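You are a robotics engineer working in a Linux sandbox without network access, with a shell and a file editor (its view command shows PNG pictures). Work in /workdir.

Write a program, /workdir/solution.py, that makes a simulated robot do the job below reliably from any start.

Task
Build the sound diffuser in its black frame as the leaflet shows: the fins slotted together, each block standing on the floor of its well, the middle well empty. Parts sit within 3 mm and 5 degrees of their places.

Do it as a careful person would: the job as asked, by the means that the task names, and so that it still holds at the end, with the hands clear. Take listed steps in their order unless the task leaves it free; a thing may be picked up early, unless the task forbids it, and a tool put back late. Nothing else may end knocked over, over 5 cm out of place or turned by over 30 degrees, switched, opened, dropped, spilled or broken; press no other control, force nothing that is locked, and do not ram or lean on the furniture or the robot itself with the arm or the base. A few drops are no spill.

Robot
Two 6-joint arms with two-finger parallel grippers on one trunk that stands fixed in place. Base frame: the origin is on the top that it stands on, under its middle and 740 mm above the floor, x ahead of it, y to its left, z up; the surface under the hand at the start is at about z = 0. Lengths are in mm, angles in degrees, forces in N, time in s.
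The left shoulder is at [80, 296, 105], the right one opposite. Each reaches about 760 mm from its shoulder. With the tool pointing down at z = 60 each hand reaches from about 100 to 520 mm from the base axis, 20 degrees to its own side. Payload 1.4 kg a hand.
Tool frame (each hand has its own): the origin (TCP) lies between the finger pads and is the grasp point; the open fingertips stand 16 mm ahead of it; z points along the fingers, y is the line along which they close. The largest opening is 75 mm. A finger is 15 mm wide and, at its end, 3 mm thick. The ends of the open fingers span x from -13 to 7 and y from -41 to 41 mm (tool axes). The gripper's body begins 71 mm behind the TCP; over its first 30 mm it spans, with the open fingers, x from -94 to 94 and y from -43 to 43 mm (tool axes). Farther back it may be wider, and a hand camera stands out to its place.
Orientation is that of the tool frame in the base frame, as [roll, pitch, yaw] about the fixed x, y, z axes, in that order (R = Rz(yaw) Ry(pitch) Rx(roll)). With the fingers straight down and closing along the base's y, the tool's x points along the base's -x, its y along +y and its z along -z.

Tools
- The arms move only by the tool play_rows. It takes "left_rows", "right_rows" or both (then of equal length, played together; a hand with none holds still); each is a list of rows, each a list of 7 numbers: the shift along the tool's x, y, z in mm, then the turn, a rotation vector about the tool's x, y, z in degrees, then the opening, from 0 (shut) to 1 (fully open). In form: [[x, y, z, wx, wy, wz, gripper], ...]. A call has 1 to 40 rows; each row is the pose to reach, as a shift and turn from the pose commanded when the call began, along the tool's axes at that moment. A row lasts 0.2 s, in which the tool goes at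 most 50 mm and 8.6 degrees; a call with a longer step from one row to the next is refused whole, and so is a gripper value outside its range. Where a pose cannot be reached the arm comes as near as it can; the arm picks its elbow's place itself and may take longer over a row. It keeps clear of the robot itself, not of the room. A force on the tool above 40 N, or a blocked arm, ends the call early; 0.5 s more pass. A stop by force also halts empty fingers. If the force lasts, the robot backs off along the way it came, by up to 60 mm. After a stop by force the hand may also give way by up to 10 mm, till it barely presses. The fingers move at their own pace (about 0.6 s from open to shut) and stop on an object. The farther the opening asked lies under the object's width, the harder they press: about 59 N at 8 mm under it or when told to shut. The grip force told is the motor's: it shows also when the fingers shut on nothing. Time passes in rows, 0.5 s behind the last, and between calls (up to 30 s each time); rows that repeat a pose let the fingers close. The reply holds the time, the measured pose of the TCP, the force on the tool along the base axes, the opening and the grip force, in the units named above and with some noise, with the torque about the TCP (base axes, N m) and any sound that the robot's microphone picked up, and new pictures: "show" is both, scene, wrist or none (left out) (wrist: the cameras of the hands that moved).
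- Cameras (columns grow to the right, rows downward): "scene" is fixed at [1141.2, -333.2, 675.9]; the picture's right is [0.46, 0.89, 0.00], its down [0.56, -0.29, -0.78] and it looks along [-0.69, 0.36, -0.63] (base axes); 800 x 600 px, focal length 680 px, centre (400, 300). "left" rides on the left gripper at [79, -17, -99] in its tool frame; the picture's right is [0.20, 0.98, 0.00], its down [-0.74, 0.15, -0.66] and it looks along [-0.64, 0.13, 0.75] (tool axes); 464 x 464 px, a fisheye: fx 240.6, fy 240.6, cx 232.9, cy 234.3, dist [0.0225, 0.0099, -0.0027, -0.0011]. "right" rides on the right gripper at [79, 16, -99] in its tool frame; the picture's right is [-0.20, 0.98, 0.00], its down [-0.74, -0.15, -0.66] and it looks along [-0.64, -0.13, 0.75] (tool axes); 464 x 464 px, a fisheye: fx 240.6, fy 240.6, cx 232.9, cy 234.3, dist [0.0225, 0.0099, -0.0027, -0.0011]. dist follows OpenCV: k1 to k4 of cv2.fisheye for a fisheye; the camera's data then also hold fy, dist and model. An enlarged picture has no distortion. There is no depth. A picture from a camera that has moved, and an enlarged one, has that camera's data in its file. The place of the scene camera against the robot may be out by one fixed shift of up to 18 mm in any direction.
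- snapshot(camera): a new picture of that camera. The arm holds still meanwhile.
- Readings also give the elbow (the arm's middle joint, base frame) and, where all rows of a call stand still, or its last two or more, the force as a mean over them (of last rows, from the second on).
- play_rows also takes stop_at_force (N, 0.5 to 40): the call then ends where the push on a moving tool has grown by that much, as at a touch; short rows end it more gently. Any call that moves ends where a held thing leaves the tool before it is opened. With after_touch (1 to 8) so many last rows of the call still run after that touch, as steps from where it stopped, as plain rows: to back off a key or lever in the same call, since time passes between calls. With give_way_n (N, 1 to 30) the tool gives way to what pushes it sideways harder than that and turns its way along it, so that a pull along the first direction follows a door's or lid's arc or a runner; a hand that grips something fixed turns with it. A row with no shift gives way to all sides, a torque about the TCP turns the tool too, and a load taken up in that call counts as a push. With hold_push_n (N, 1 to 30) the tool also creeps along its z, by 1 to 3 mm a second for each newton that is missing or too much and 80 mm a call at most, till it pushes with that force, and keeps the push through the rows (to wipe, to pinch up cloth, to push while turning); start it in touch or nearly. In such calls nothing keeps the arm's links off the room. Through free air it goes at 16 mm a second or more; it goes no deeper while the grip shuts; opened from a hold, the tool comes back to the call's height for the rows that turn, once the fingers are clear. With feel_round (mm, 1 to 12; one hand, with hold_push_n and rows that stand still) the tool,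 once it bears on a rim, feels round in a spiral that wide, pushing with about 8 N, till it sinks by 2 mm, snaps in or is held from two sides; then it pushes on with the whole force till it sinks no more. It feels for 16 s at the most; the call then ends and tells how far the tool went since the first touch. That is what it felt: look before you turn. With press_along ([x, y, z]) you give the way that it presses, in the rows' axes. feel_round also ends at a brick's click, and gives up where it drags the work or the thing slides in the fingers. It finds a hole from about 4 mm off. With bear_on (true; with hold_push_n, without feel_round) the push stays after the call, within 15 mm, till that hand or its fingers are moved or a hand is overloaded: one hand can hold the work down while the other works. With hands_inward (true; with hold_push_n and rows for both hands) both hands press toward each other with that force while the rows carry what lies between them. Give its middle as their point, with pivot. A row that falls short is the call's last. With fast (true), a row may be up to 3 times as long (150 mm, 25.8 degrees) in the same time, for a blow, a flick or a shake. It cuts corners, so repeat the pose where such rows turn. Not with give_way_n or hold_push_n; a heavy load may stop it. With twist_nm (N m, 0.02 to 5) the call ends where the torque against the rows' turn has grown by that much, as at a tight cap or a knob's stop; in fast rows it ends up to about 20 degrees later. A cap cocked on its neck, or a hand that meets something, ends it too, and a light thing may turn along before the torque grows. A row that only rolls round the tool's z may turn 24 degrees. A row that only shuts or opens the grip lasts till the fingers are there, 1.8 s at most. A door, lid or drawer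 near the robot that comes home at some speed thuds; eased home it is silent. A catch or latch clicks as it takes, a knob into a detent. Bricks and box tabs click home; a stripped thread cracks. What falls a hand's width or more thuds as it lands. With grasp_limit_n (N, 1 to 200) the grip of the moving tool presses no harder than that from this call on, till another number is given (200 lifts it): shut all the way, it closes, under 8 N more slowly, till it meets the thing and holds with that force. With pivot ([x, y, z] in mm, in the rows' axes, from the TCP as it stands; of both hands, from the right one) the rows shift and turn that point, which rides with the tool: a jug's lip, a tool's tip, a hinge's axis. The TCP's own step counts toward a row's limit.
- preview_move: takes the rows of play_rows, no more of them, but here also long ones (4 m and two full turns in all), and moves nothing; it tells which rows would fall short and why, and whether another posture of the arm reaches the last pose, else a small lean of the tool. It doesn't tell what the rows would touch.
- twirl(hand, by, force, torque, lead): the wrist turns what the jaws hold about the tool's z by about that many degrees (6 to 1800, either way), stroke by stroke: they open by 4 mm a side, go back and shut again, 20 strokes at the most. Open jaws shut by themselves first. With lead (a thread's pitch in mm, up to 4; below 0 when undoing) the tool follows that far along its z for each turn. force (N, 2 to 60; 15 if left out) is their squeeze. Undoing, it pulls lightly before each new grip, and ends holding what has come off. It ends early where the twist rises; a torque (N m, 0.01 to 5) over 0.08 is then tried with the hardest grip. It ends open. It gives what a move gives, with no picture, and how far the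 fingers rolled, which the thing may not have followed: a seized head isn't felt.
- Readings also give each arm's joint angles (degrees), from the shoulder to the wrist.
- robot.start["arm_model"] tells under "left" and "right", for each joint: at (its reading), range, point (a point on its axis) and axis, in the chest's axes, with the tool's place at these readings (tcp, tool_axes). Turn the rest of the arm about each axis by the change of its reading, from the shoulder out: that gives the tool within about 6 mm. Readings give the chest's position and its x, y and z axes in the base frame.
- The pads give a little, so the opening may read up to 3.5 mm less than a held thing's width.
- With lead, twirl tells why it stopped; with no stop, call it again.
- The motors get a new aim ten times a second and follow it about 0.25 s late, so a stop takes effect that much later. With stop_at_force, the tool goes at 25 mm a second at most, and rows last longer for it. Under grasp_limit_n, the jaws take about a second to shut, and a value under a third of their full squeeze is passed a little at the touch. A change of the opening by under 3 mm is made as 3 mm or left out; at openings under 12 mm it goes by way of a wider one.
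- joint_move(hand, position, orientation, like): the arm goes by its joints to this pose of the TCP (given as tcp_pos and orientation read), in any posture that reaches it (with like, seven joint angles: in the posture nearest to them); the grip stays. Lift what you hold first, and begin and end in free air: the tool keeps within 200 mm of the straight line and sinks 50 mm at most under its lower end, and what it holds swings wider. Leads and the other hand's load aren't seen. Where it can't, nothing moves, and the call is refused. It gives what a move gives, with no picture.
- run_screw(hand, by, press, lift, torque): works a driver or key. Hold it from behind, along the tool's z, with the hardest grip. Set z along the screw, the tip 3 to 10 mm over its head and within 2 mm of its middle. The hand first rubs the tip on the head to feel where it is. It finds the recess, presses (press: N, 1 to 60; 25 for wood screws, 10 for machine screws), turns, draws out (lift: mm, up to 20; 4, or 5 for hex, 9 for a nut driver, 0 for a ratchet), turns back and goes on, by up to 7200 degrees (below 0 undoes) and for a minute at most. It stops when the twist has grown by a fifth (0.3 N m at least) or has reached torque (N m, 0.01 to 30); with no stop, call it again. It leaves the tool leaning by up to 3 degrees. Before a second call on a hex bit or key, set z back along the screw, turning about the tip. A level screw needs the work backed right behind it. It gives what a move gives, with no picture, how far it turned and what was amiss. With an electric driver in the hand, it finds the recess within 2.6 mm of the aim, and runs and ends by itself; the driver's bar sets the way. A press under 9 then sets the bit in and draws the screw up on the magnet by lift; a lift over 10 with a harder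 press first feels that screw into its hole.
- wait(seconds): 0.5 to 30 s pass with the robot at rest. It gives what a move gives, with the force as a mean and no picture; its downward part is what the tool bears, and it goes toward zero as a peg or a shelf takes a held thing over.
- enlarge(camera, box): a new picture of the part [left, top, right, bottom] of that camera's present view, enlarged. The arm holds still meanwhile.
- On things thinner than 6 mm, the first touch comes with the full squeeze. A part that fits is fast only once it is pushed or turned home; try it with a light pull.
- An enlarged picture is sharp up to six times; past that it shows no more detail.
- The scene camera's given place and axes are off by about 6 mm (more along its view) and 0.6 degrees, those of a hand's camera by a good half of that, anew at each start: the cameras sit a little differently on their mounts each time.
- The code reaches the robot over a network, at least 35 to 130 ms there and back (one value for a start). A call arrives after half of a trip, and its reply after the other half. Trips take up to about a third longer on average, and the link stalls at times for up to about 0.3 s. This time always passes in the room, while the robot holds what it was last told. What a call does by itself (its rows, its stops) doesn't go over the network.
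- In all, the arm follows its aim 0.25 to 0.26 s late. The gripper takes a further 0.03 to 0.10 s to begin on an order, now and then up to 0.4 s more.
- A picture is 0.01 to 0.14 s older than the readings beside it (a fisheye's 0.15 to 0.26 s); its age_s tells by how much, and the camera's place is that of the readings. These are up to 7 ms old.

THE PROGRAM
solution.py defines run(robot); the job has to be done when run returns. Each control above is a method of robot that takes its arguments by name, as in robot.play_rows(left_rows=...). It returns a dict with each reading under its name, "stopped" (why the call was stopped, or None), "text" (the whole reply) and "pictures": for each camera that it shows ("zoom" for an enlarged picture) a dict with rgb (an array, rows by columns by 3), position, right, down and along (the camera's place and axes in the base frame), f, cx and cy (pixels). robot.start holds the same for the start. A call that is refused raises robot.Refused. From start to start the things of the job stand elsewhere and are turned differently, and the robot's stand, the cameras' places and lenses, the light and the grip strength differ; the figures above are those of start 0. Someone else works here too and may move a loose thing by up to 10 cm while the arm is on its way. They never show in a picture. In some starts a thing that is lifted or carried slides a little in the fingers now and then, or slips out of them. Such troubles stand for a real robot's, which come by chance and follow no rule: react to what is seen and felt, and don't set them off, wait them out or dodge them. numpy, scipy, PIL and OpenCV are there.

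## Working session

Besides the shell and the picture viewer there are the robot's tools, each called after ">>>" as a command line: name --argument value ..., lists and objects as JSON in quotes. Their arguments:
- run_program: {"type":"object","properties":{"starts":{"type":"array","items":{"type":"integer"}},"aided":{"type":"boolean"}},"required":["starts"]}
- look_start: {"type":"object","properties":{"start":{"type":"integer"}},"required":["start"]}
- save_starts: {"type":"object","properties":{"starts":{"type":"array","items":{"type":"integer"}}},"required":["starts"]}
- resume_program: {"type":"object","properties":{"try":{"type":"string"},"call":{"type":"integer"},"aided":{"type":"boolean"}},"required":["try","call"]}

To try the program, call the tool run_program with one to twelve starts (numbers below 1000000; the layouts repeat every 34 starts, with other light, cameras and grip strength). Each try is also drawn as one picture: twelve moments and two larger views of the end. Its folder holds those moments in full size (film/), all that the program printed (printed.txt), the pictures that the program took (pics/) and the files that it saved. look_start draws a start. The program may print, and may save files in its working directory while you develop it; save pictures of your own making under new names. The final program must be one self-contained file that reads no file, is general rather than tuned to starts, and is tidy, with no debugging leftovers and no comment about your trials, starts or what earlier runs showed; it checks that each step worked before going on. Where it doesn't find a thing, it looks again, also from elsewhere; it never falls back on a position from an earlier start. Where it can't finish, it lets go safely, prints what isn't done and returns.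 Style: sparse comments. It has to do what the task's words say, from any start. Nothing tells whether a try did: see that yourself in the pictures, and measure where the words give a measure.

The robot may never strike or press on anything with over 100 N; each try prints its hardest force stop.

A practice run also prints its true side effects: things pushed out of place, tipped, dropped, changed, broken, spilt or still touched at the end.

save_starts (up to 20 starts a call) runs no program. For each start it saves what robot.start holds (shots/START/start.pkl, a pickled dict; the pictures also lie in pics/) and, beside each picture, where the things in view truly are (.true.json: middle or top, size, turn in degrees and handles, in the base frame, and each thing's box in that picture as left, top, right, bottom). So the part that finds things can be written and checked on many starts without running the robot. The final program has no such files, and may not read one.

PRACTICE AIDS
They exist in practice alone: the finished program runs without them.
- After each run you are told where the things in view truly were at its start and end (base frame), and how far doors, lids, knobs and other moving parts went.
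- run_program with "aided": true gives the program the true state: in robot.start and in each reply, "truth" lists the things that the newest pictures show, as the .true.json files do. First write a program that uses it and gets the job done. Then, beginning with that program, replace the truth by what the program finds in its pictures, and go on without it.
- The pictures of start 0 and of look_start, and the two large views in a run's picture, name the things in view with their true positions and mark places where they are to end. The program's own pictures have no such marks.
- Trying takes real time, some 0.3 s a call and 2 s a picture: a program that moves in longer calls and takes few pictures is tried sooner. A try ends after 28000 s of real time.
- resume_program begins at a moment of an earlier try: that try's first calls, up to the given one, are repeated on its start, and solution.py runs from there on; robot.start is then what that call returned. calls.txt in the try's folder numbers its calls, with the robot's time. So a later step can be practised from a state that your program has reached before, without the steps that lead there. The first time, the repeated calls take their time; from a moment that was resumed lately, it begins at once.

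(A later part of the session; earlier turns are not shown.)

>>> run_program --starts '[1,7,3,4]'

```text
start 1: the program ran to its end; ended at 107 s after 60 calls; force stops 0; side effects: df long1 is still touched; picture: runs/029_start1/film.png
truly, at the start (base frame, mm): diffuser frame middle [513.0, -19.0, 18.0], turned -5.0 degrees; long fin middle [760.0, 37.0, 22.0], turned 0.0 degrees; long fin middle [760.0, 75.0, 22.0], turned 0.0 degrees; short fin middle [760.0, -115.0, 22.0], turned 0.0 degrees; short fin middle [760.0, -77.0, 22.0], turned 0.0 degrees; short fin middle [760.0, -39.0, 22.0], turned 0.0 degrees; short fin middle [760.0, -1.0, 22.0], turned 0.0 degrees; maple diffuser block middle [310.0, -174.0, 25.0], turned 34.0 degrees; maple diffuser block middle [245.0, -181.0, 25.0], turned 0.0 degrees; maple diffuser block middle [173.0, -186.0, 25.0], turned 22.0 degrees; maple diffuser block middle [324.0, -103.0, 25.0], turned 17.0 degrees; bamboo diffuser block middle [273.0, -44.0, 34.0], turned -5.0 degrees; bamboo diffuser block middle [270.0, 88.0, 34.0], turned -35.0 degrees; bamboo diffuser block middle [123.0, -122.0, 34.0], turned -20.0 degrees; padauk diffuser block middle [338.0, 21.0, 43.0], turned -2.0 degrees; padauk diffuser block middle [280.0, 20.0, 43.0], turned -1.0 degrees
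truly, at the end (base frame, mm): diffuser frame middle [476.0, -215.0, 18.0], turned -10.0 degrees; long fin middle [481.0, -198.0, 66.0], turned -10.0 degrees; long fin middle [760.0, 75.0, 22.0], turned 0.0 degrees; short fin middle [760.0, -115.0, 22.0], turned 0.0 degrees; short fin middle [760.0, -77.0, 22.0], turned 0.0 degrees; short fin middle [760.0, -39.0, 22.0], turned 0.0 degrees; short fin middle [760.0, -1.0, 22.0], turned 0.0 degrees; maple diffuser block middle [310.0, -174.0, 25.0], turned 34.0 degrees; maple diffuser block middle [245.0, -181.0, 25.0], turned 0.0 degrees; maple diffuser block middle [173.0, -186.0, 25.0], turned 22.0 degrees; maple diffuser block middle [324.0, -103.0, 25.0], turned 17.0 degrees; bamboo diffuser block middle [273.0, -44.0, 34.0], turned -5.0 degrees; bamboo diffuser block middle [270.0, 88.0, 34.0], turned -35.0 degrees; bamboo diffuser block middle [123.0, -122.0, 34.0], turned -20.0 degrees; padauk diffuser block middle [338.0, 21.0, 43.0], turned -2.0 degrees; padauk diffuser block middle [280.0, 20.0, 43.0], turned -1.0 degrees
trouble at 59 a fin does not go in
END Trouble('holding') run:1400 main:1442 work:1323 recover:1435

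start 7: the program ran to its end; ended at 222 s after 124 calls; force stops 0; side effects: df short1 is still touched; picture: runs/029_start7/film.png
truly, at the start (base frame, mm): diffuser frame middle [512.0, -30.0, 18.0], turned 9.0 degrees; long fin middle [760.0, 37.0, 22.0], turned 0.0 degrees; long fin middle [760.0, 75.0, 22.0], turned 0.0 degrees; short fin middle [760.0, -115.0, 22.0], turned 0.0 degrees; short fin middle [760.0, -77.0, 22.0], turned 0.0 degrees; short fin middle [760.0, -39.0, 22.0], turned 0.0 degrees; short fin middle [760.0, -1.0, 22.0], turned 0.0 degrees; maple diffuser block middle [411.0, -215.0, 25.0], turned 32.0 degrees; maple diffuser block middle [297.0, -174.0, 25.0], turned -25.0 degrees; maple diffuser block middle [204.0, -163.0, 25.0], turned -2.0 degrees; maple diffuser block middle [327.0, -75.0, 25.0], turned 4.0 degrees; bamboo diffuser block middle [269.0, -49.0, 34.0], turned 4.0 degrees; bamboo diffuser block middle [181.0, -28.0, 34.0], turned 4.0 degrees; bamboo diffuser block middle [112.0, -80.0, 34.0], turned -34.0 degrees; padauk diffuser block middle [322.0, 60.0, 43.0], turned 13.0 degrees; padauk diffuser block middle [256.0, 90.0, 43.0], turned 13.0 degrees
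truly, at the end (base frame, mm): diffuser frame middle [479.0, -213.0, 18.0], turned -10.0 degrees; long fin middle [482.0, -192.0, 35.0], turned -10.0 degrees; long fin middle [475.0, -233.0, 35.0], turned -10.0 degrees; short fin middle [540.0, -223.0, 90.0], turned 80.0 degrees; short fin middle [760.0, -77.0, 22.0], turned 0.0 degrees; short fin middle [760.0, -40.0, 22.0], turned 0.0 degrees; short fin middle [760.0, -1.0, 22.0], turned 0.0 degrees; maple diffuser block middle [238.0, -236.0, 25.0], turned 19.0 degrees; maple diffuser block middle [297.0, -174.0, 25.0], turned -25.0 degrees; maple diffuser block middle [204.0, -163.0, 25.0], turned -2.0 degrees; maple diffuser block middle [327.0, -75.0, 25.0], turned 4.0 degrees; bamboo diffuser block middle [269.0, -49.0, 34.0], turned 4.0 degrees; bamboo diffuser block middle [181.0, -28.0, 34.0], turned 4.0 degrees; bamboo diffuser block middle [112.0, -80.0, 34.0], turned -34.0 degrees; padauk diffuser block middle [322.0, 60.0, 43.0], turned 13.0 degrees; padauk diffuser block middle [256.0, 90.0, 43.0], turned 13.0 degrees
trouble at 123 a fin does not go in
END Trouble('holding') run:1400 main:1442 work:1323 recover:1435

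start 3: the program ran to its end; ended at 204 s after 117 calls; force stops 0; side effects: df short1 is still touched; picture: runs/029_start3/film.png
truly, at the start (base frame, mm): diffuser frame middle [515.0, -78.0, 18.0], turned -8.0 degrees; long fin middle [760.0, 37.0, 22.0], turned 0.0 degrees; long fin middle [760.0, 75.0, 22.0], turned 0.0 degrees; short fin middle [760.0, -115.0, 22.0], turned 0.0 degrees; short fin middle [760.0, -77.0, 22.0], turned 0.0 degrees; short fin middle [760.0, -39.0, 22.0], turned 0.0 degrees; short fin middle [760.0, -1.0, 22.0], turned 0.0 degrees; maple diffuser block middle [345.0, -199.0, 25.0], turned 19.0 degrees; maple diffuser block middle [262.0, -204.0, 25.0], turned 14.0 degrees; maple diffuser block middle [331.0, -140.0, 25.0], turned -1.0 degrees; maple diffuser block middle [350.0, -75.0, 25.0], turned 10.0 degrees; bamboo diffuser block middle [268.0, -27.0, 34.0], turned -3.0 degrees; bamboo diffuser block middle [210.0, -44.0, 34.0], turned 0.0 degrees; bamboo diffuser block middle [106.0, -127.0, 34.0], turned 29.0 degrees; padauk diffuser block middle [327.0, 48.0, 43.0], turned -7.0 degrees; padauk diffuser block middle [259.0, 54.0, 43.0], turned -10.0 degrees
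truly, at the end (base frame, mm): diffuser frame middle [481.0, -219.0, 18.0], turned -11.0 degrees; long fin middle [486.0, -198.0, 35.0], turned -11.0 degrees; long fin middle [478.0, -239.0, 35.0], turned -11.0 degrees; short fin middle [541.0, -221.0, 72.0], turned 78.0 degrees; short fin middle [760.0, -77.0, 22.0], turned 0.0 degrees; short fin middle [760.0, -39.0, 22.0], turned 0.0 degrees; short fin middle [760.0, -1.0, 22.0], turned 0.0 degrees; maple diffuser block middle [204.0, -135.0, 25.0], turned 51.0 degrees; maple diffuser block middle [262.0, -204.0, 25.0], turned 14.0 degrees; maple diffuser block middle [331.0, -140.0, 25.0], turned -1.0 degrees; maple diffuser block middle [350.0, -75.0, 25.0], turned 10.0 degrees; bamboo diffuser block middle [268.0, -27.0, 34.0], turned -3.0 degrees; bamboo diffuser block middle [210.0, -44.0, 34.0], turned 0.0 degrees; bamboo diffuser block middle [106.0, -127.0, 34.0], turned 29.0 degrees; padauk diffuser block middle [327.0, 48.0, 43.0], turned -7.0 degrees; padauk diffuser block middle [259.0, 54.0, 43.0], turned -10.0 degrees
trouble at 34 the arm fell short
trouble at 116 a short part is not seen in the fingers
END Trouble('holding') run:1400 main:1442 work:1323 recover:1435

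start 4: the program ran to its end; ended at 321 s after 174 calls; force stops 0; side effects: df short3 is still touched; picture: runs/029_start4/film.png
truly, at the start (base frame, mm): diffuser frame middle [490.0, -86.0, 18.0], turned 8.0 degrees; long fin middle [760.0, 37.0, 22.0], turned 0.0 degrees; long fin middle [760.0, 75.0, 22.0], turned 0.0 degrees; short fin middle [760.0, -115.0, 22.0], turned 0.0 degrees; short fin middle [760.0, -77.0, 22.0], turned 0.0 degrees; short fin middle [760.0, -39.0, 22.0], turned 0.0 degrees; short fin middle [760.0, -1.0, 22.0], turned 0.0 degrees; maple diffuser block middle [330.0, -97.0, 25.0], turned 4.0 degrees; maple diffuser block middle [247.0, -199.0, 25.0], turned 0.0 degrees; maple diffuser block middle [180.0, -110.0, 25.0], turned 36.0 degrees; maple diffuser block middle [315.0, -156.0, 25.0], turned 10.0 degrees; bamboo diffuser block middle [270.0, -53.0, 34.0], turned 13.0 degrees; bamboo diffuser block middle [193.0, -23.0, 34.0], turned -33.0 degrees; bamboo diffuser block middle [104.0, -90.0, 34.0], turned 14.0 degrees; padauk diffuser block middle [385.0, 40.0, 43.0], turned 4.0 degrees; padauk diffuser block middle [265.0, 30.0, 43.0], turned -31.0 degrees
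truly, at the end (base frame, mm): diffuser frame middle [482.0, -217.0, 18.0], turned -11.0 degrees; long fin middle [485.0, -197.0, 35.0], turned -11.0 degrees; long fin middle [477.0, -237.0, 35.0], turned -11.0 degrees; short fin middle [542.0, -228.0, 35.0], turned 79.0 degrees; short fin middle [502.0, -221.0, 35.0], turned 79.0 degrees; short fin middle [463.0, -211.0, 90.0], turned 80.0 degrees; short fin middle [760.0, -1.0, 22.0], turned 0.0 degrees; maple diffuser block middle [330.0, -97.0, 25.0], turned 4.0 degrees; maple diffuser block middle [247.0, -199.0, 25.0], turned 0.0 degrees; maple diffuser block middle [180.0, -110.0, 25.0], turned 36.0 degrees; maple diffuser block middle [315.0, -156.0, 25.0], turned 10.0 degrees; bamboo diffuser block middle [270.0, -53.0, 34.0], turned 13.0 degrees; bamboo diffuser block middle [193.0, -23.0, 34.0], turned -33.0 degrees; bamboo diffuser block middle [104.0, -90.0, 34.0], turned 14.0 degrees; padauk diffuser block middle [385.0, 40.0, 43.0], turned 4.0 degrees; padauk diffuser block middle [265.0, 30.0, 43.0], turned -31.0 degrees
trouble at 120 a pose is out of reach
trouble at 173 a fin does not go in
END Trouble('holding') run:1400 main:1442 work:1323 recover:1435
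```

```bash
cd /workdir && cat src/arm.py src/world.py
```

```text
MIRROR = np.diag([1.0, -1, 1, 1])
OPEN = 75.0


class Trouble(Exception):
    """A step did not work."""


def read_pose(reply, hand='right'):
    return pose(Rotation.from_euler('xyz', reply[hand + '_orientation'], degrees=True).as_matrix(), reply[hand + '_tcp_pos'])


def moved(T, d):
    return pose(None, d) @ T


def turned(T, axis, degrees, point):
    return pose(None, point) @ pose(rot(axis, degrees)) @ pose(None, -np.asarray(point)) @ T


def apart(A, B):
    return np.linalg.norm(A[:3, 3] - B[:3, 3]), np.linalg.norm(rotvec(A[:3, :3].T @ B[:3, :3]))


def between(A, B, mm=8.0, degrees=4.0):
    """Poses on the straight way from A to B, without A."""
    w = rotvec(B[:3, :3] @ A[:3, :3].T)
    n = math.ceil(max(*np.array(apart(A, B)) / (mm, degrees), 0.1))
    return [pose(rot(w, k / n) @ A[:3, :3], A[:3, 3] + (B[:3, 3] - A[:3, 3]) * k / n) for k in range(1, n + 1)]


def sweep(a, b, mm=28.0, degrees=5.5):
    """Postures on the way by the joints from a to b, without a."""
    n = 1
    while True:
        way = [a + (b - a) * k / n for k in range(n + 1)]
        poses = [chain(q)[0] for q in way]
        worst = np.max([np.array(apart(A, B)) / (mm, degrees) for A, B in zip(poses, poses[1:])])
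        if worst <= 1:
            return way[1:]
        n = max(n + 1, int(n * worst))


def rows_for(start, poses, opening):
    steps = [inv(start) @ T for T in poses]
    return [[float(v) for v in (*S[:3, 3], *rotvec(S[:3, :3]), opening / OPEN)] for S in steps]


def within_reach(T):
    """The pose nearest to T, leaning outward and drawn in as far as the arm needs."""
    for _ in range(60):
        q, stretch = joints(T)
        out = rot(EZ, q[0]) @ EX
        if stretch < 6:
            T = moved(T, -6 * out)
        elif q[3] > 82:
            T = turned(T, np.cross(out, EZ), 2, T[:3, 3])
        else:
            break
    return T


def rise(T, height, step=15.0):
    """Poses from T straight up to that height, leaning as the arm needs."""
    lift = max(height - T[2, 3], 0)
    return [T] + [within_reach(moved(T, (0, 0, z))) for z in np.linspace(0, lift, 1 + math.ceil(lift / step))[1:]]


def easy(poses, stretch=10.0):
    """Whether the arm reaches these poses with something to spare."""
    return all(left > stretch and (q > LOW + 6).all() and (q < HIGH - 6).all() and cramp(T, q) > 12
               for T, (q, left) in zip(poses, map(joints, poses)))


def park_left(robot):
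    """Raise the idle left hand above everything on the table."""
    start = read_pose(robot.start, 'left')
    x, y, z = start[:3, 3]
    way = [joints(MIRROR @ start @ MIRROR)[0]]
    for p, tilt in (((min(x, 300), -y, z + 25), 10), ((300, -300, 320), 40), ((360, -320, 400), 55)):
        way += sweep(way[-1], joints(within_reach(pose(tool_axes(0, tilt), p)))[0])
    robot.play_rows(left_rows=rows_for(start, [MIRROR @ chain(q)[0] @ MIRROR for q in way[1:]], OPEN))


class Arm:
    """The right arm. Friction makes each joint trail its aim, so the aim leads by what was last found."""

    def __init__(self, robot, world):
        self.robot, self.world, self.reply = robot, world, robot.start
        self.aim, self.opening = world.q.copy(), OPEN
        self.lead = np.array([[-0.25, -0.9, -0.75, -0.5, -0.45, -0.33], [0.25, 0.9, 0.4, 0.7, 0.45, 0.33]])

    @property
    def place(self):
        return self.world.hand.place

    def take(self, reply):
        self.reply = reply
        self.world.follow(read_pose(reply))
        self.world.gap = reply['right_finger_gap']

    def anchor(self):
        """Give the arm an absolute aim where it stands, in free air."""
        T = self.world.reading
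        angles = Rotation.from_matrix(T[:3, :3]).as_euler('xyz', degrees=True)
        self.aim = self.world.q.copy()
        self.take(self.robot.joint_move(hand='right', position=T[:3, 3].tolist(), orientation=angles.tolist()))

    def play(self, aims, **how):
        way = [self.aim]
        for q in aims:
            way += sweep(way[-1], q, 47, 8.2)
        while len(way) > 1:
            part, way = way[1:41], way[40:]
            rows = rows_for(chain(self.aim)[0], [chain(q)[0] for q in part], self.opening)
            reply = self.robot.play_rows(right_rows=rows, **how)
            self.take(reply)
            if reply['stopped'] or 'right hand out of reach' in reply['text']:
                self.aim = self.world.q.copy()
                raise Trouble(reply['stopped'] or 'the arm fell short')
            self.aim = part[-1]

    def run(self, way, learn=0.2, **how):
        """Bring the readings through these postures."""
        aims, last = [], self.world.q
        slack, travel = self.aim - last, np.zeros(6)
        for q in way:
            step = np.where(np.abs(q - last) > 0.12, q - last, 0)
            travel = np.where(step * travel < 0, 0, travel) + step
            slack = np.where(step, self.lead[np.int32(step > 0), range(6)], slack)
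            last = last + step
            aims.append(last + slack)
        for q in way[:-1]:
            self.world.pass_by(q)
        self.play(aims, **how)
        gain = learn * (np.abs(travel) > 1.5)
        self.lead[np.int32(travel > 0), range(6)] += gain * np.clip(last - self.world.q, -0.5, 0.5)

    def reaches(self, T):
        q = self.world.readings_for(T)
        return joints(T)[1] > 0 and (q > LOW).all() and (q < HIGH).all() and cramp(T, q) > 0

    def posture(self, T):
        if not self.reaches(T):
            raise Trouble('a pose is out of reach')
        return self.world.readings_for(T)

    def line(self, *poses, mm=12.0, **how):
        way, last = [], self.place
        for T in poses:
            way, last = way + between(last, T, mm), T
        self.run([self.posture(T) for T in way], **how)

    def settle(self, T, mm=2.0):
        """Urge on the joints that have stuck short of the pose."""
        for _ in range(2):
            if apart(self.place, T)[0] > mm:
                miss, slack = self.posture(T) - self.world.q, self.aim - self.world.q
                self.play([self.aim + np.where(np.abs(miss) > 0.1, miss - np.where(miss * slack < 0, 1.5 * slack, 0), 0)])

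    def lift(self, mm):
        self.line(*rise(self.place, self.place[2, 3] + mm)[1:], mm=16, learn=0)

    def travel(self, goal, margin=16.0):
        """Go up, over and down again, as low as keeps the hand and its load clear of everything."""
        world, start = self.world, self.place
        load = [t for t in world.things if t.rides_on(world.hand)]
        others = [t for t in world.things if t not in load]
        shape = np.vstack([hand_points(round(max(world.gap, self.opening)))] +
                          [balls(apply(inv(start) @ t.place, shell(t.kind))) for t in load])
        for least in (margin, 3):
            for height in np.arange(min(start[2, 3], goal[2, 3]), 420, 15):
                up, down = rise(start, height), rise(goal, height)[::-1]
                if not all(map(self.reaches, up[1:] + down)):
                    break
                over = sweep(world.readings_for(up[-1]), world.readings_for(down[0]))
                poses = [world.base @ chain(q + world.basis @ world.errors)[0] for q in over]
                if room([up[-1]] + poses, shape, others) > least and min(map(cramp, poses, over)) > 5:
                    return self.run([self.posture(T) for T in up[1:]] + over + [self.posture(T) for T in down[1:]])
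        raise Trouble('there is no free way')

    def grip(self, opening, **how):
        self.opening = opening
        self.play([self.aim], **how)
        return self.world.gap

    def look(self):
        self.play([self.aim], show='wrist')
        return self.world.view(self.reply['pictures']['right'])
def adjoint(T):
    return about(T[:3, 3]) @ np.kron(np.eye(2), T[:3, :3])


def planar(x, y, yaw=0.0, z=0.0):
    return pose(rot(EZ, yaw), (x, y, z))


def yaw_of(T):
    return math.degrees(math.atan2(T[1, 0], T[0, 0]))


def untwist(T):
    return np.r_[T[:3, 3], np.radians(rotvec(T[:3, :3]))]


def variances(mm, degrees):
    return np.r_[np.ones(3) * mm, np.ones(3) * np.radians(degrees)] ** 2


def error_basis(q, play):
    """How far each joint truly stands from its reading: per offset, per give under weight and per backlash."""
    T, axes, points = chain(q)
    masses = [((points[1] + points[2]) / 2, 1.5), ((points[2] + points[3]) / 2, 1.0), (points[3], 0.45),
              (points[4], 0.4), (apply(T, (-44, 0, -100)), 0.7)]
    torque = [sum(m * np.cross(p - points[i], -0.00981 * EZ) @ axes[i] for p, m in masses[max(i - 1, 0):]) for i in range(6)]
    return np.hstack([np.eye(6), np.diag(torque)[:, 1:], np.diag(-play)[:, [0, 4]]])


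class Thing:
    """Something rigid at T in its parent's frame, or in the base frame if it has none."""

    def __init__(self, kind, T, parent=None):
        self.kind, self.T, self.parent, self.slot = kind, T, parent, None

    @property
    def place(self):
        return self.T if self.parent is None else self.parent.place @ self.T

    def rides_on(self, other):
        return self is other or self.parent is not None and self.parent.rides_on(other)


class World:
    """A Kalman filter over the arm's errors, the hand camera's mount and the places of all things."""

    WANDER = variances(1.1, 0.22)
    BIAS = 0.3

    def __init__(self, reading, mount):
        self.errors = np.r_[np.zeros(6), 0.03, 0.3, 0, 0, 0, 0.14, 0.07]
        self.P = np.diag(np.r_[0.01, 1.5, 2.5, 2, 1.5, 2, 0.1, 0.35, 0.5, 0.4, 0.4, 0.05, 0.05] ** 2)
        self.nodes, self.things, self.spare = [], [], []
        self.reading, self.gap = reading, 75.0
        self.q, self.play = joints(reading)[0], np.zeros(6)
        self.stand = self.add('stand', planar(*SHOULDER[:2]), None, (0, 0, 6), (0.7, 0.9, 0))
        self.flange = Thing('flange', reading, self.stand)
        self.hand = self.add('hand', np.eye(4), self.flange, 0.9, 0.18)
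        self.camera = self.add('camera', mount, self.hand, (3, 3, 5), 0.3)
        self.follow(reading)

    def add(self, kind, T, parent, mm, degrees):
        thing = Thing(kind, T, parent)
        if not self.spare:
            self.spare.append(slice(len(self.P), len(self.P) + 6))
            self.P = np.pad(self.P, (0, 6))
        thing.slot = self.spare.pop()
        self.nodes.append(thing)
        if kind in SHAPES:
            self.things.append(thing)
        self.put(thing, T, parent, mm, degrees)
        return thing

    def remove(self, thing):
        self.things.remove(thing)
        self.nodes.remove(thing)
        self.spare.append(thing.slot)

    def put(self, thing, T, parent, mm, degrees):
        """Give a thing a new place, with sigmas along its own axes."""
        thing.T, thing.parent = T, parent
        self.P[thing.slot] = self.P[:, thing.slot] = 0
        self.loosen(thing, mm, degrees)

    def leave(self, thing, T, mm, degrees):
        """The hand has left a thing on the table at T, so the thing shares the hand's error."""
        self.put(thing, T, None, 0, 0)
        share = np.diag([1, 1, 0, 0, 0, 1]) @ adjoint(inv(T)) @ self.jacobian(self.hand)
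        self.P[thing.slot] = share @ self.P
        self.P[:, thing.slot] = self.P @ share.T
        self.loosen(thing, (mm, mm, 0), (0, 0, degrees))

    def loosen(self, thing, mm, degrees):
        self.P[thing.slot, thing.slot] += np.diag(variances(mm, degrees))

    def pass_by(self, q):
        self.play = np.clip(self.play + (q - self.q) / 0.14, -1, 1)
        self.q = q

    def follow(self, reading):
        """Take in a new reading of the tool's pose."""
        step = inv(self.reading) @ reading
        way = np.linalg.norm(step[:3, 3]) + 3 * np.linalg.norm(rotvec(step[:3, :3]))
        keep, s = math.exp(-way / 200 - 0.05 * min(way / 3, 1)), self.hand.slot
        self.hand.T = twist(keep * untwist(self.hand.T))
        self.P[s] *= keep
        self.P[:, s] *= keep
        self.P[s, s] += (1 - keep ** 2) * np.diag(self.WANDER)
        self.reading = reading
        self.pass_by(joints(reading)[0])
        self.basis = error_basis(self.q, self.play)
        self.place_flange()

    def place_flange(self):
        T, axes, points = chain(self.q + self.basis @ self.errors)
        self.base = self.stand.T @ planar(*-SHOULDER[:2])
        self.flange.T = planar(*-SHOULDER[:2]) @ T
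        self.arm_jacobian = adjoint(self.base) @ np.radians(np.vstack([np.cross(points, axes).T, axes.T])) @ self.basis

    def readings_for(self, T):
        """The joint readings at which the tool truly stands at T, with the backlash as it lies now."""
        keep = math.exp(-np.linalg.norm(T[:3, 3] - self.hand.place[:3, 3]) / 200)
        q = true = joints(inv(self.base) @ T @ twist(-keep * untwist(self.hand.T)))[0]
        for _ in range(2):
            q = true - error_basis(q, self.play) @ self.errors
        return q

    def jacobian(self, thing):
        J = np.zeros((6, len(self.P)))
        while thing is not None:
            if thing is self.flange:
                J[:, :len(self.errors)] = self.arm_jacobian
            else:
                J[:, thing.slot] = adjoint(thing.place)
            thing = thing.parent
        return J

    def shift(self, x):
        self.errors = self.errors + x[:len(self.errors)]
        for node in self.nodes:
            node.T = node.T @ twist(x[node.slot])
        self.place_flange()

    def view(self, pic):
        view = View(pic)
        view.T = self.camera.place
        return view

    def bodies(self, things=None):
        return [(t.place, SHAPES[t.kind], MATERIAL[t.kind]) for t in (self.things if things is None else things)] + [
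            (self.hand.place, hand_solids(self.gap, 1.0), 'hand')]

    def noise(self, view, T, solids):
        """What it does to a fit that a body's edges all lie a part of a pixel off."""
        corners = apply(T, np.concatenate([s.corners for s in solids]))
        ray = corners.mean(0) - view.T[:3, 3]
        far, size = np.linalg.norm(ray), np.linalg.norm(corners.std(0))
        mm = self.BIAS * far / view.f
        axes = np.linalg.svd(ray[None])[2].T
        return spread(pose(axes, corners.mean(0)), (mm * far / size, mm, mm), math.degrees(mm / size))

    def fit(self, view, thing, alone=False, doubt=None):
        """Fit a thing, with what rides on it, to the picture. The belief stays as it is."""
        view.T = self.camera.place
        if thing is self.hand:
            bodies, moving, wanted = [(thing.place, tip_solids(self.gap), 'black')], [0], [0]
        else:
            bodies = self.bodies()
            moving = [i for i, t in enumerate(self.things) if t.rides_on(thing)]
            wanted = [self.things.index(thing)] if alone else moving
        H = self.jacobian(thing) - self.jacobian(self.camera)
        noise = self.noise(view, *bodies[wanted[0]][:2])
        S = H @ self.P @ H.T + noise
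        if doubt is not None:
            S = S + spread(thing.place, *doubt)
        fit = Fit(view, bodies, wanted, moving, S)
        fit.thing, fit.noise, fit.doubt = thing, noise, doubt
        return fit

    def believe(self, fit):
        thing, I = fit.thing, np.eye(6)
        if fit.doubt is not None:
            self.loosen(thing, *fit.doubt)
        seen = inv(self.camera.place) @ fit.D @ thing.place
        blur = adjoint(fit.D @ thing.place).T @ np.linalg.inv(I + fit.info @ fit.noise)
        info, pull = blur @ fit.info @ adjoint(fit.D @ thing.place), blur @ fit.pull
        done = np.zeros(len(self.P))
        for _ in range(4):
            H = adjoint(inv(thing.place)) @ (self.jacobian(thing) - self.jacobian(self.camera))
            gain = self.P @ H.T @ np.linalg.inv(I + info @ H @ self.P @ H.T)
            miss = untwist(inv(thing.place) @ self.camera.place @ seen)
            step = gain @ (pull + info @ (miss + H @ done)) - done
            self.shift(step)
            done += step
        self.P = self.P - gain @ info @ H @ self.P
        self.P = (self.P + self.P.T) / 2

    def locate(self, view, thing, least, alone=False):
        """Take in a thing whose place so far was only a guess."""
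        fit = self.fit(view, thing, alone)
        fit.doubt = (60, 60, 0), (0, 0, 10)
        return self.accept(view, fit, least)

    def observe(self, view, thing, least=0.25, doubt=None, gain=0.03):
        """Take in what a picture shows of a thing. With a doubt, it may have moved by so much, if that fits better by the gain."""
        fit = self.fit(view, thing)
        if doubt is not None:
            fit = max(fit, self.fit(view, thing, False, doubt), key=lambda f: f.quality - gain * (f.doubt is not None))
        return self.accept(view, fit, least)

    def accept(self, view, fit, least):
        good = fit.quality > least and fit.count >= 12
        if good:
            self.believe(fit)
        view.T = self.camera.place
        return good
```

```bash
cd /workdir && cat src/view.py src/find.py src/space.py src/shapes.py
```

```text
def tones(rgb):
    """Log brightness, warmth and greenness; a colour cast only shifts them."""
    r, g, b = np.moveaxis(np.log(np.asarray(rgb, np.float32) + 8), -1, 0)
    return np.stack([(r + g + b) / 3, r - b, g - (r + b) / 2], -1)


TONES = np.array(list(TONE.values()) + [TONE['black']])


class View:
    """A picture with its lens and its camera pose T."""

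    def __init__(self, pic):
        self.rgb = cv2.GaussianBlur(np.asarray(pic['rgb'], np.float32), (0, 0), 0.7)
        u, _, vt = np.linalg.svd(np.stack([pic['right'], pic['down'], pic['along']], 1))
        self.T = pose(u @ vt, pic['position'])
        self.f, self.centre = float(pic['f']), np.array([pic['cx'], pic['cy']]) - 0.5
        self.dist = pic.get('dist')
        self.size = np.array(self.rgb.shape[1::-1])

    def bent(self, angle):
        return angle * (1 + sum(k * angle ** (2 * i + 2) for i, k in enumerate(self.dist)))

    def project(self, P):
        C = apply(inv(self.T), P)
        if self.dist is None:
            return self.centre + self.f * C[..., :2] / np.maximum(C[..., 2:], 1e-3)
        r = np.hypot(C[..., 0], C[..., 1]) + 1e-9
        angle = np.minimum(np.arctan2(r, C[..., 2]), 1.5)
        return self.centre + self.f * C[..., :2] * (self.bent(angle) / r)[..., None]

    def rays(self, uv):
        xy = (np.asarray(uv, float) - self.centre) / self.f
        r = np.linalg.norm(xy, axis=-1, keepdims=True) + 1e-9
        angle = np.arctan(r)
        if self.dist is not None:
            angle = r
            for _ in range(5):
                angle = angle * r / self.bent(angle)
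        return np.concatenate([xy / r * np.sin(angle), np.cos(angle)], -1) @ self.T[:3, :3].T

    def shows(self, uv, border=3):
        ok = ((uv > border) & (uv < self.size - 1 - border)).all(-1)
        if self.dist is not None:
            ok &= np.linalg.norm(uv - self.centre, axis=-1) < 1.1 * self.f - border
        return ok

    def sample(self, uv):
        return cv2.remap(self.rgb, np.float32(uv[..., 0]), np.float32(uv[..., 1]), cv2.INTER_LINEAR,
                         borderMode=cv2.BORDER_REPLICATE)


def cast(origin, dirs, bodies):
    """For each ray: the index of the body and solid that it meets first, the distance and the face's plane."""
    best = np.full(len(dirs), 1e5)
    hit = np.full((len(dirs), 2), -1)
    plane = np.tile([0.0, 0, 1, 0], (len(dirs), 1))
    for b, (T, solids, _) in enumerate(bodies):
        o, local = apply(inv(T), origin), dirs @ T[:3, :3]
        for s, solid in enumerate(solids):
            to = solid.corners - o
            to /= np.linalg.norm(to, axis=1, keepdims=True)
            mid = to.mean(0)
            idx = np.nonzero(local @ mid >= (to @ mid).min() - 1e-9 if (to @ mid).min() > 0 else best > 0)[0]
            if not len(idx):
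                continue
            slope = local[idx] @ solid.n.T + 1e-12
            t = (solid.d - solid.n @ o) / slope
            enter = np.where(slope < 0, t, -1e9)
            face, near = enter.argmax(1), enter.max(1)
            ok = (near < np.where(slope > 0, t, 1e9).min(1)) & (near > 0) & (near < best[idx])
            idx, face = idx[ok], face[ok]
            best[idx], hit[idx] = near[ok], (b, s)
            n = solid.n[face] @ T[:3, :3].T
            plane[idx] = np.column_stack([n, solid.d[face] + n @ T[:3, 3]])
    return hit, best, plane


class Edges:
    """Points on the visible edges of some bodies, and how much the picture looks like an edge beside each."""

    def __init__(self, view, bodies, wanted, reach, spacing=4.0):
        P, along, owner = [], [], []
        for b in wanted:
            T, solids, _ = bodies[b]
            E = apply(T, np.concatenate([s.edges for s in solids]))
            which = np.concatenate([[i] * len(s.edges) for i, s in enumerate(solids)])
            d = E[:, 1] - E[:, 0]
            px = np.linalg.norm(np.diff(view.project(E), axis=1)[:, 0], axis=1)
            count = np.minimum(px / spacing, np.linalg.norm(d, axis=1) / 1.5).astype(int)
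            k = np.repeat(np.arange(len(E)), count)
            at = (np.arange(len(k)) - np.repeat(np.cumsum(count) - count, count) + 0.5) / count[k]
            P.append(E[k, 0] + d[k] * at[:, None])
            along.append(d[k] / np.linalg.norm(d[k], axis=1, keepdims=True))
            owner.append(np.column_stack([np.full(len(k), b), which[k]]))
        P, along, owner = map(np.concatenate, (P, along, owner))
        uv = view.project(P)
        keep = view.shows(uv, 5)
        P, along, owner, uv = P[keep], along[keep], owner[keep], uv[keep]
        t = view.project(P + 0.1 * along) - uv
        t /= np.linalg.norm(t, axis=1, keepdims=True) + 1e-12
        n = np.column_stack([-t[:, 1], t[:, 0]])
        material = np.array([MATERIALS.index(m) for _, _, m in bodies] + [0])
        (h0, _, f0), (h1, _, f1) = (cast(view.T[:3, 3], view.rays(uv + s * n), bodies) for s in (-1.6, 1.6))
        m0, m1 = material[h0[:, 0]], material[h1[:, 0]]
        own = [(h == owner).all(1) & (np.abs((f[:, :3] * P).sum(1) - f[:, 3]) < 0.01) for h, f in ((h0, f0), (h1, f1))]
        alike = (m0 == m1) & ((f0[:, :3] * f1[:, :3]).sum(1) > 0.9)
        keep = (own[0] | own[1]) & ~alike & (np.maximum(m0, m1) < MATERIALS.index('hand'))
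        self.P, self.body, self.uv, self.n = P[keep], owner[keep, 0], uv[keep], n[keep]
        self.outline = (m0 != m1)[keep]
        self.reach = reach
        self.slope = np.stack([((view.project(self.P + 0.05 * e) - self.uv) * self.n).sum(1) / 0.05 for e in np.eye(3)], 1)
        self.score = self.offset = np.zeros((0, 2 * reach + 1))
        if keep.any():
            self.measure(view, t[keep], (TONES[m1] - TONES[m0])[keep])

    def measure(self, view, t, step):
        s = np.arange(-self.reach - 3, self.reach + 4)
        line = self.uv[:, None] + s[:, None] * self.n[:, None]
        rgb = np.mean([view.sample(line + k * t[:, None]) for k in (-2, -1, 0, 1, 2)], 0)
        rise = np.linalg.norm(rgb[:, 2:] - rgb[:, :-2], axis=2)
        a, b, c = rise[:, 1:-3], rise[:, 2:-2], rise[:, 3:-1]
        peak = (b > a) & (b >= c) & view.shows(line[:, 3:-3])
        self.offset = s[3:-3] + np.where(peak, 0.5 * (a - c) / np.minimum(a - 2 * b + c, -1e-6), 0)
        tone = tones(rgb)
        change = (tone[:, 5:-1] - tone[:, 1:-5]) * (0.45, 1, 1.5)
        want = step * (0.45, 1, 1.5)
        match = (change * want[:, None]).sum(2) / ((want ** 2).sum(1)[:, None] + 1e-6)
        contrast = b / (rgb[:, 3:-3].mean(2) + 25)
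        self.score = peak * np.where(self.outline[:, None], np.clip(match * 1.5, 0, 1) * contrast / (contrast + 0.05),
                                     0.6 * contrast ** 2 / (contrast ** 2 + 0.12 ** 2))

    def nearest(self, expect, width):
        """The best edge near the expected offsets: its offset and its weight."""
        w = self.score * np.exp(-0.5 * ((self.offset - expect[:, None]) / np.reshape(width, (-1, 1))) ** 2)
        k = w.argmax(1)
        rows = np.arange(len(k))
        return self.offset[rows, k], w[rows, k]

    def shifts(self):
        """Pixels across each edge for a twist (mm, radians about the base origin) of its body."""
        return np.column_stack([self.slope, np.cross(self.P, self.slope)])


def twist(d):
    return pose(Rotation.from_rotvec(d[3:]).as_matrix(), d[:3])


def about(p):
    """Maps a twist about the point p to the same twist about the base origin."""
    A = np.eye(6)
    A[:3, 3:] = np.cross(p, np.eye(3)).T
    return A


def spread(T, mm, degrees):
    """Covariance of a twist about the base origin, from sigmas along the axes of the pose T."""
    A = about(T[:3, 3]) @ np.kron(np.eye(2), T[:3, :3])
    return A @ np.diag(np.r_[np.ones(3) * mm, np.ones(3) * np.radians(degrees)] ** 2 + 1e-12) @ A.T


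def search(edges, J, start, root, rng):
    """Best parameters for edges that lie J.z off, by a population that narrows down on the picture's edges."""
    reach = edges.reach
    pick = rng.permutation(len(J))[:350]
    J, score = J[pick], np.pad(edges.score[pick], ((0, 0), (1, 1)))
    rows = np.arange(len(J))[:, None]
    Z = start + rng.standard_normal((1500, J.shape[1])) @ root.T
    width = max(reach / 8, 1.5)
    while True:
        table = np.zeros_like(score)
        for k in range(-int(2 * width), int(2 * width) + 1):
            table = np.maximum(table, np.roll(score, k, 1) * math.exp(-0.5 * (k / width) ** 2))
        table[:, [0, -1]] = 0
        for _ in range(2):
            at = np.clip(np.rint(J @ Z.T).astype(int) + reach + 1, 0, 2 * reach + 2)
            value = table[rows, at].mean(0) - 0.002 * (Z ** 2).sum(1)
            Z = Z[np.argsort(-value)[:60]]
            step = np.linalg.cholesky(np.linalg.inv(J.T @ J / len(J) / (0.7 * width) ** 2 + 4 * np.linalg.inv(root @ root.T)))
            Z = np.vstack([Z, np.repeat(Z, 14, 0) + rng.standard_normal((840, J.shape[1])) @ step.T])
        if width <= 1.5:
            return Z[:60]
        width = max(width / 1.6, 1.5)


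def settle(edges, J, z, base, widths):
    """Weighted least squares on the nearest edges; z is whitened, so its prior is the unit ball."""
    for width in widths:
        offset, w = edges.nearest(J @ (z - base), width)
        w = w * min(1.0, 120 / (w.sum() + 1e-9)) / (0.8 * width) ** 2
        info = (J.T * w) @ J
        z = np.linalg.solve(info + np.eye(len(z)), (J.T * w) @ (offset + J @ base))
    return z, info, edges.nearest(J @ (z - base), 1.2)[1]


class Fit:
    """The rigid move D of the moving bodies that lays the edges of the wanted ones on those of the picture."""

    def __init__(self, view, bodies, wanted, moving, cov):
        rng = np.random.default_rng(0)
        pivot = np.mean([bodies[b][0][:3, 3] for b in wanted], 0)
        back = np.linalg.inv(about(pivot))
        L = np.linalg.cholesky(back @ cov @ back.T + 1e-10 * np.eye(6))
        z, root = np.zeros(6), 1.4 * np.eye(6)
        self.D, self.quality, self.count, self.info = np.eye(4), 0.0, 0, np.zeros((6, 6))
        edges = Edges(view, bodies, wanted, 1)
        for turn in range(4):
            if len(edges.P) < 8:
                return
            J = edges.shifts() @ about(pivot) @ L
            reach = int(np.clip(2.6 * np.percentile(np.linalg.norm(J @ root, axis=1), 75), 4, 70))
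            moved = [(self.D @ T if b in moving else T, s, m) for b, (T, s, m) in enumerate(bodies)]
            edges = Edges(view, moved, wanted, reach)
            if len(edges.P) < 8:
                return
            J, base = edges.shifts() @ about(pivot) @ L, z
            starts = [z]
            if reach > 5:
                starts += list(base + search(edges, J, np.zeros(6), root, rng)[:48:6])
            tries = [settle(edges, J, s, base, (2.5, 1.8, 1.2, 1.0)) for s in starts]
            z, info, w = max(tries, key=lambda t: t[2].mean() - 0.002 * t[0] @ t[0])
            self.D = pose(None, pivot) @ twist(L @ z) @ pose(None, -pivot)
            moved_px = np.abs(J @ (z - base)).mean()
            root = np.linalg.cholesky(np.linalg.inv(J.T @ J / len(J) / (0.5 + 0.08 * moved_px) ** 2 + np.eye(6)))
            if moved_px < 1.0 and reach < 12:
                break
        self.quality, self.count, self.edges, self.weights = float(w.mean()), len(w), edges, w
        self.sigmas = float(np.linalg.norm(z))
        W = np.linalg.inv(about(pivot) @ L)
        self.info, self.pull = W.T @ info @ W, W.T @ z
BOX_EDGES = np.array([s for s in np.ndindex(3, 3, 3) if s.count(1) == 1]) - 1


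def covered(view, bodies):
    """Which pixels show one of these bodies."""
    w, h = view.size // 3
    uv = (np.stack(np.meshgrid(np.arange(w), np.arange(h)), -1).reshape(-1, 2) + 0.5) * view.size / (w, h) - 0.5
    hit = cast(view.T[:3, 3], view.rays(uv), bodies)[0][:, 0] >= 0
    mask = np.float32(hit | ~view.shows(uv, 0)).reshape(h, w)
    return cv2.resize(mask, tuple(view.size)) > 0.4


def likeness(view):
    """For each material, how likely each pixel shows it. Tones count from the table's, the bluest thing in sight."""
    tone = tones(view.rgb)
    lit = tone[tone[..., 0] > 3.8]
    tone = tone - np.median(lit[lit[:, 1] < np.percentile(lit[:, 1], 8) + 0.08], 0)
    odds = {m: np.exp(-0.5 * (((tone - t) / (0.38, 0.07 + 0.07 * t[1], 0.035 + 0.12 * abs(t[2]))) ** 2).sum(2))
            for m, t in TONE.items()}
    total = sum(odds.values()) + 0.01
    return {m: np.float32(odd / total) for m, odd in odds.items()}


def lookup(view, image, P):
    uv = np.rint(view.project(P)).astype(int)
    return image[np.clip(uv[..., 1], 0, image.shape[0] - 1), np.clip(uv[..., 0], 0, image.shape[1] - 1)]


def spot(view, like, hidden, size, band, area):
    """Places (score, x, y, yaw) on the table where a box of this size fills an outline of its colour."""
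    half = np.array(size) / 2
    like = np.where(hidden, np.float32(0.4), like)
    centres = np.array([(x, y, half[2]) for x in np.arange(*area[:2], band) for y in np.arange(*area[2:], band)])
    centres = centres[lookup(view, cv2.blur(like * ~hidden, (5, 5)), centres) > 0.35]
    points = BOX_EDGES[:, None] + (BOX_EDGES == 0)[:, None] * np.array([-0.75, -0.25, 0.25, 0.75])[:, None]
    found = []
    step = 90 / math.ceil(max(half[:2]) * 1.6 / band)
    for yaw in np.arange(0, 90 if size[0] == size[1] else 180, step):
        R = rot(EZ, yaw)
        eye = (view.T[:3, 3] - centres) @ R
        outline = (eye[:, None] * BOX_EDGES > half).sum(2) == 1
        inner, outer = (lookup(view, like, centres[:, None, None] + (points * h) @ R.T).mean(2)
                        for h in (np.maximum(half - band, 0), half + band))
        score = ((inner - 0.7 * outer) * outline).sum(1) / np.maximum(outline.sum(1), 1)
        found += [(s, *c[:2], yaw) for s, c in zip(score, centres) if s > 0.25]
    best = []
    for f in sorted(found, reverse=True):
        if all(math.dist(f[1:3], b[1:3]) > max(min(half[:2]), 15) for b in best):
            best.append(f)
    return best


def spot_leaflet(view, like):
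    """The score and pose of the leaning leaflet, by the white border along its foot and up its sides."""
    lean = pose(rot(EX, -30))
    border = np.array([(x, 0, 0, 0, 0, 1) for x in range(-180, 181, 40)] + [(210 * s, 0, z, -s, 0, 0) for s in (-1, 1) for z in (15, 35, 55)])
    feet = np.array([(x, y, 0) for x in range(400, 850, 6) for y in range(0, 300, 4)])
    best = []
    for yaw in range(-40, 41, 2):
        inner, outer = (lookup(view, like, feet[:, None] + apply(planar(0, 0, yaw) @ lean, border[:, :3] + d * border[:, 3:])) for d in (5, -6))
        score = (inner - outer).mean(1)
        best.append((score.max(), planar(*feet[score.argmax(), :2], yaw) @ lean))
    return max(best, key=lambda b: b[0])
def frame_bounds():
    x, y = FRAME_SIZE[0] / 2, FRAME_SIZE[1] / 2
    return [((-x, -y, 0), (x, y, FLOOR)), ((-x, -y, 0), (x, 12 - y, RIM)), ((-x, y - 12, 0), (x, y, RIM)),
            ((-x, -y, 0), (12 - x, y, RIM)), ((x - 12, -y, 0), (x, y, RIM))]


def extent(kind):
    corners = np.concatenate([s.corners for s in SHAPES[kind]])
    return corners.min(0), corners.max(0)


BOUNDS = {kind: np.array(frame_bounds() if kind == 'frame' else [extent(kind)]) for kind in SHAPES}
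LEFT_ARM = np.eye(4), np.array([(-20, 235, 0), (135, 370, 400)])


@functools.cache
def hand_points(gap):
    """Balls (x, y, z, radius) in the tool frame that outline the fingers, the hand's body and the camera."""
    points = []
    for z in (16, 11, 5, -3, -10, -18, -26, -34, -42, -50, -58, -68):
        back, thick = (np.interp(-z, (-16, -5, 18, 42, 58), v) for v in ((-5, -13, -23, -48, -94), (3, 5, 10, 18, 24)))
        points += [(x, s * y, z, 0) for x in np.linspace(back, 6, 3 - int(back / 20)) for y in (gap / 2, gap / 2 + thick) for s in (-1, 1)]
    points += [(x, y, z, 8) for x in np.linspace(-88, 2, 6) for y in np.linspace(-38, 38, 5) for z in (-76, -110, -150)
               if z == -76 or x in (-88, 2) or abs(y) == 38]
    points += [(*CAMERA, 18.5), (60, 12, -112, 12), (40, 8, -124, 12), (20, 4, -136, 12), (-44, 0, -175, 45)]
    return np.array(points, float)


@functools.cache
def shell(kind):
    """Points on the box round a thing."""
    low, high = extent(kind)
    grid = np.stack(np.meshgrid(*(np.linspace(a, b, 2 + int((b - a) / 14)) for a, b in zip(low, high))), -1).reshape(-1, 3)
    return grid[(np.isclose(grid, low) | np.isclose(grid, high)).any(1)]


def balls(points):
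    return np.pad(points, ((0, 0), (0, 1)))


def swept(poses, shape):
    return np.vstack([np.column_stack([apply(T, shape[:, :3]), shape[:, 3]]) for T in poses] or [shape[:0]])


def room(poses, shape, things, table=True):
    """The least distance between a shape of balls, taken through these poses, and the things, the trunk or the table."""
    cloud = swept(poses, shape)
    P, radius = cloud[:, :3], cloud[:, 3]
    least = (np.hypot(P[:, 0], P[:, 1]) - np.interp(P[:, 2], (45, 52, 95, 110), (46, 32, 32, 16)) - radius).min()
    least = min(least, (P[:, 2] - radius).min() if table else 100.0)
    for T, (low, high) in [LEFT_ARM] + [(t.place, b) for t in things for b in BOUNDS[t.kind]]:
        over = np.abs(apply(inv(T), P) - (low + high) / 2) - (high - low) / 2
        least = min(least, (np.linalg.norm(np.maximum(over, 0), axis=1) + np.minimum(over.max(1), 0) - radius).min())
    return least
PITCH, FLOOR, RIM, FIN_HEIGHT, BLOCK = 41.0, 18.0, 36.0, 34.0, 36.0
FRAME_SIZE = (225.0, 143.0)
RACK_SIZE = (100.0, 230.0)
RACK_FLOOR, RACK_TOP = 5.0, 14.0
HEIGHT = {'maple': 50.0, 'bamboo': 68.0, 'padauk': 86.0, 'walnut': 104.0}
LENGTH = {'long': 210.0, 'short': 128.0}
TONE = {'table': (0, 0, 0), 'black': (-0.75, 0.27, -0.01), 'fin': (-0.23, 0.84, 0.07), 'maple': (0.2, 0.53, 0.04),
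        'bamboo': (-0.25, 1.37, 0.26), 'padauk': (-0.55, 1.35, -0.23), 'walnut': (-0.78, 0.8, -0.03),
        'paper': (0.45, 0.3, 0.0)}
MATERIALS = list(TONE) + ['hand']


class Solid:
    """A convex body: its corners, its face planes (n.p <= d) and its edges."""

    def __init__(self, corners):
        self.corners = np.array(corners, float)
        eq = np.unique(np.round(ConvexHull(self.corners).equations, 6), axis=0)
        self.n, self.d = eq[:, :3], -eq[:, 3]
        on = (np.abs(self.corners @ self.n.T - self.d) < 1e-3).astype(int)
        i, j = np.nonzero(np.triu(on @ on.T >= 2, 1))
        self.edges = np.stack([self.corners[i], self.corners[j]], 1)


def box(xs, ys, zs):
    return Solid([(x, y, z) for x in xs for y in ys for z in zs])


def tooth(a, b, foot, end, across, along_x=True, cut=(1.5, 1.5)):
    """A strip from a to b whose free end has chamfered corners."""
    back = math.copysign(1, foot - end)
    outline = {(a, foot), (b, foot), (a, end + back * cut[0]), (a + cut[0], end),
               (b, end + back * cut[1]), (b - cut[1], end)}
    return Solid([(u, v, z) if along_x else (v, u, z) for u, z in outline for v in across])


def spans(half, wells, slot=4.5):
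    """The stretches between the slots of a row of wells."""
    cuts = [(i - (wells - 2) / 2) * PITCH for i in range(wells - 1)]
    return list(zip([-half] + [c + slot / 2 for c in cuts], [c - slot / 2 for c in cuts] + [half]))


def frame_solids():
    x, y = FRAME_SIZE[0] / 2, FRAME_SIZE[1] / 2
    solids = [box((-x, x), (-y, y), (0, FLOOR))]
    for s in (-1, 1):
        solids += [box((-x, x), (s * (y - 7), s * y), (FLOOR, RIM)), box((s * (x - 7), s * x), (7 - y, y - 7), (FLOOR, RIM))]
        solids += [tooth(a, b, FLOOR, RIM, (s * (y - 12), s * (y - 7))) for a, b in spans(x - 7, 5)]
        solids += [tooth(a, b, FLOOR, RIM, (s * (x - 12), s * (x - 7)), False) for a, b in spans(y - 12, 3)]
    return solids


def fin_solids(kind):
    half, mid = LENGTH[kind] / 2, FIN_HEIGHT / 2
    wells, spine, end = (5, 0, FIN_HEIGHT) if kind == 'long' else (3, FIN_HEIGHT, 0)
    return [box((-half, half), (-2, 2), (spine, mid))] + [tooth(a, b, mid, end, (-2, 2)) for a, b in spans(half, wells)]


RACK_SLOTS = [(k - 2.5) * 38.0 for k in range(6)]


def rack_solids():
    x, y = RACK_SIZE[0] / 2, RACK_SIZE[1] / 2
    bars = zip([-y] + [s + 2.5 for s in RACK_SLOTS], [s - 2.5 for s in RACK_SLOTS] + [y])
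    return [box((-x, x), (-y, y), (0, RACK_FLOOR))] + [box((-x, x), ys, (RACK_FLOOR, RACK_TOP)) for ys in bars]


def hand_solids(gap, grow=0.0):
    """Fingers and body in the tool frame."""
    solids = [box((-96 - grow, 10 + grow), (-46 - grow, 46 + grow), (-170, -66 + grow))]
    for s in (-1, 1):
        for levels in (((16, -5, 3), (5, -13, 5), (-18, -23, 10)), ((-18, -23, 10), (-42, -48, 18)),
                       ((-42, -48, 18), (-58, -94, 24), (-71, -94, 24))):
            solids.append(Solid([(x, s * y, z + grow * (z > 10)) for z, back, thick in levels
                                 for x in (back - grow, 7 + grow) for y in (gap / 2 - grow, gap / 2 + thick + grow)]))
    return solids


def tip_solids(gap):
    return [Solid([(x, s * (gap / 2 + y), z) for z, back, thick in ((16, -5, 2.75), (-6, -24, 6.65))
                   for x in (back, 6) for y in (0, thick)]) for s in (-1, 1)]


SHAPES = {'frame': frame_solids(), 'rack': rack_solids(), 'long': fin_solids('long'), 'short': fin_solids('short'),
          'leaflet': [box((-210, 210), (0, 4), (0, 297))], **{kind: [box((-18, 18), (-18, 18), (0, h))] for kind, h in HEIGHT.items()}}
MATERIAL = {'frame': 'black', 'rack': 'fin', 'long': 'fin', 'short': 'fin', 'leaflet': 'paper', **{kind: kind for kind in HEIGHT}}
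```

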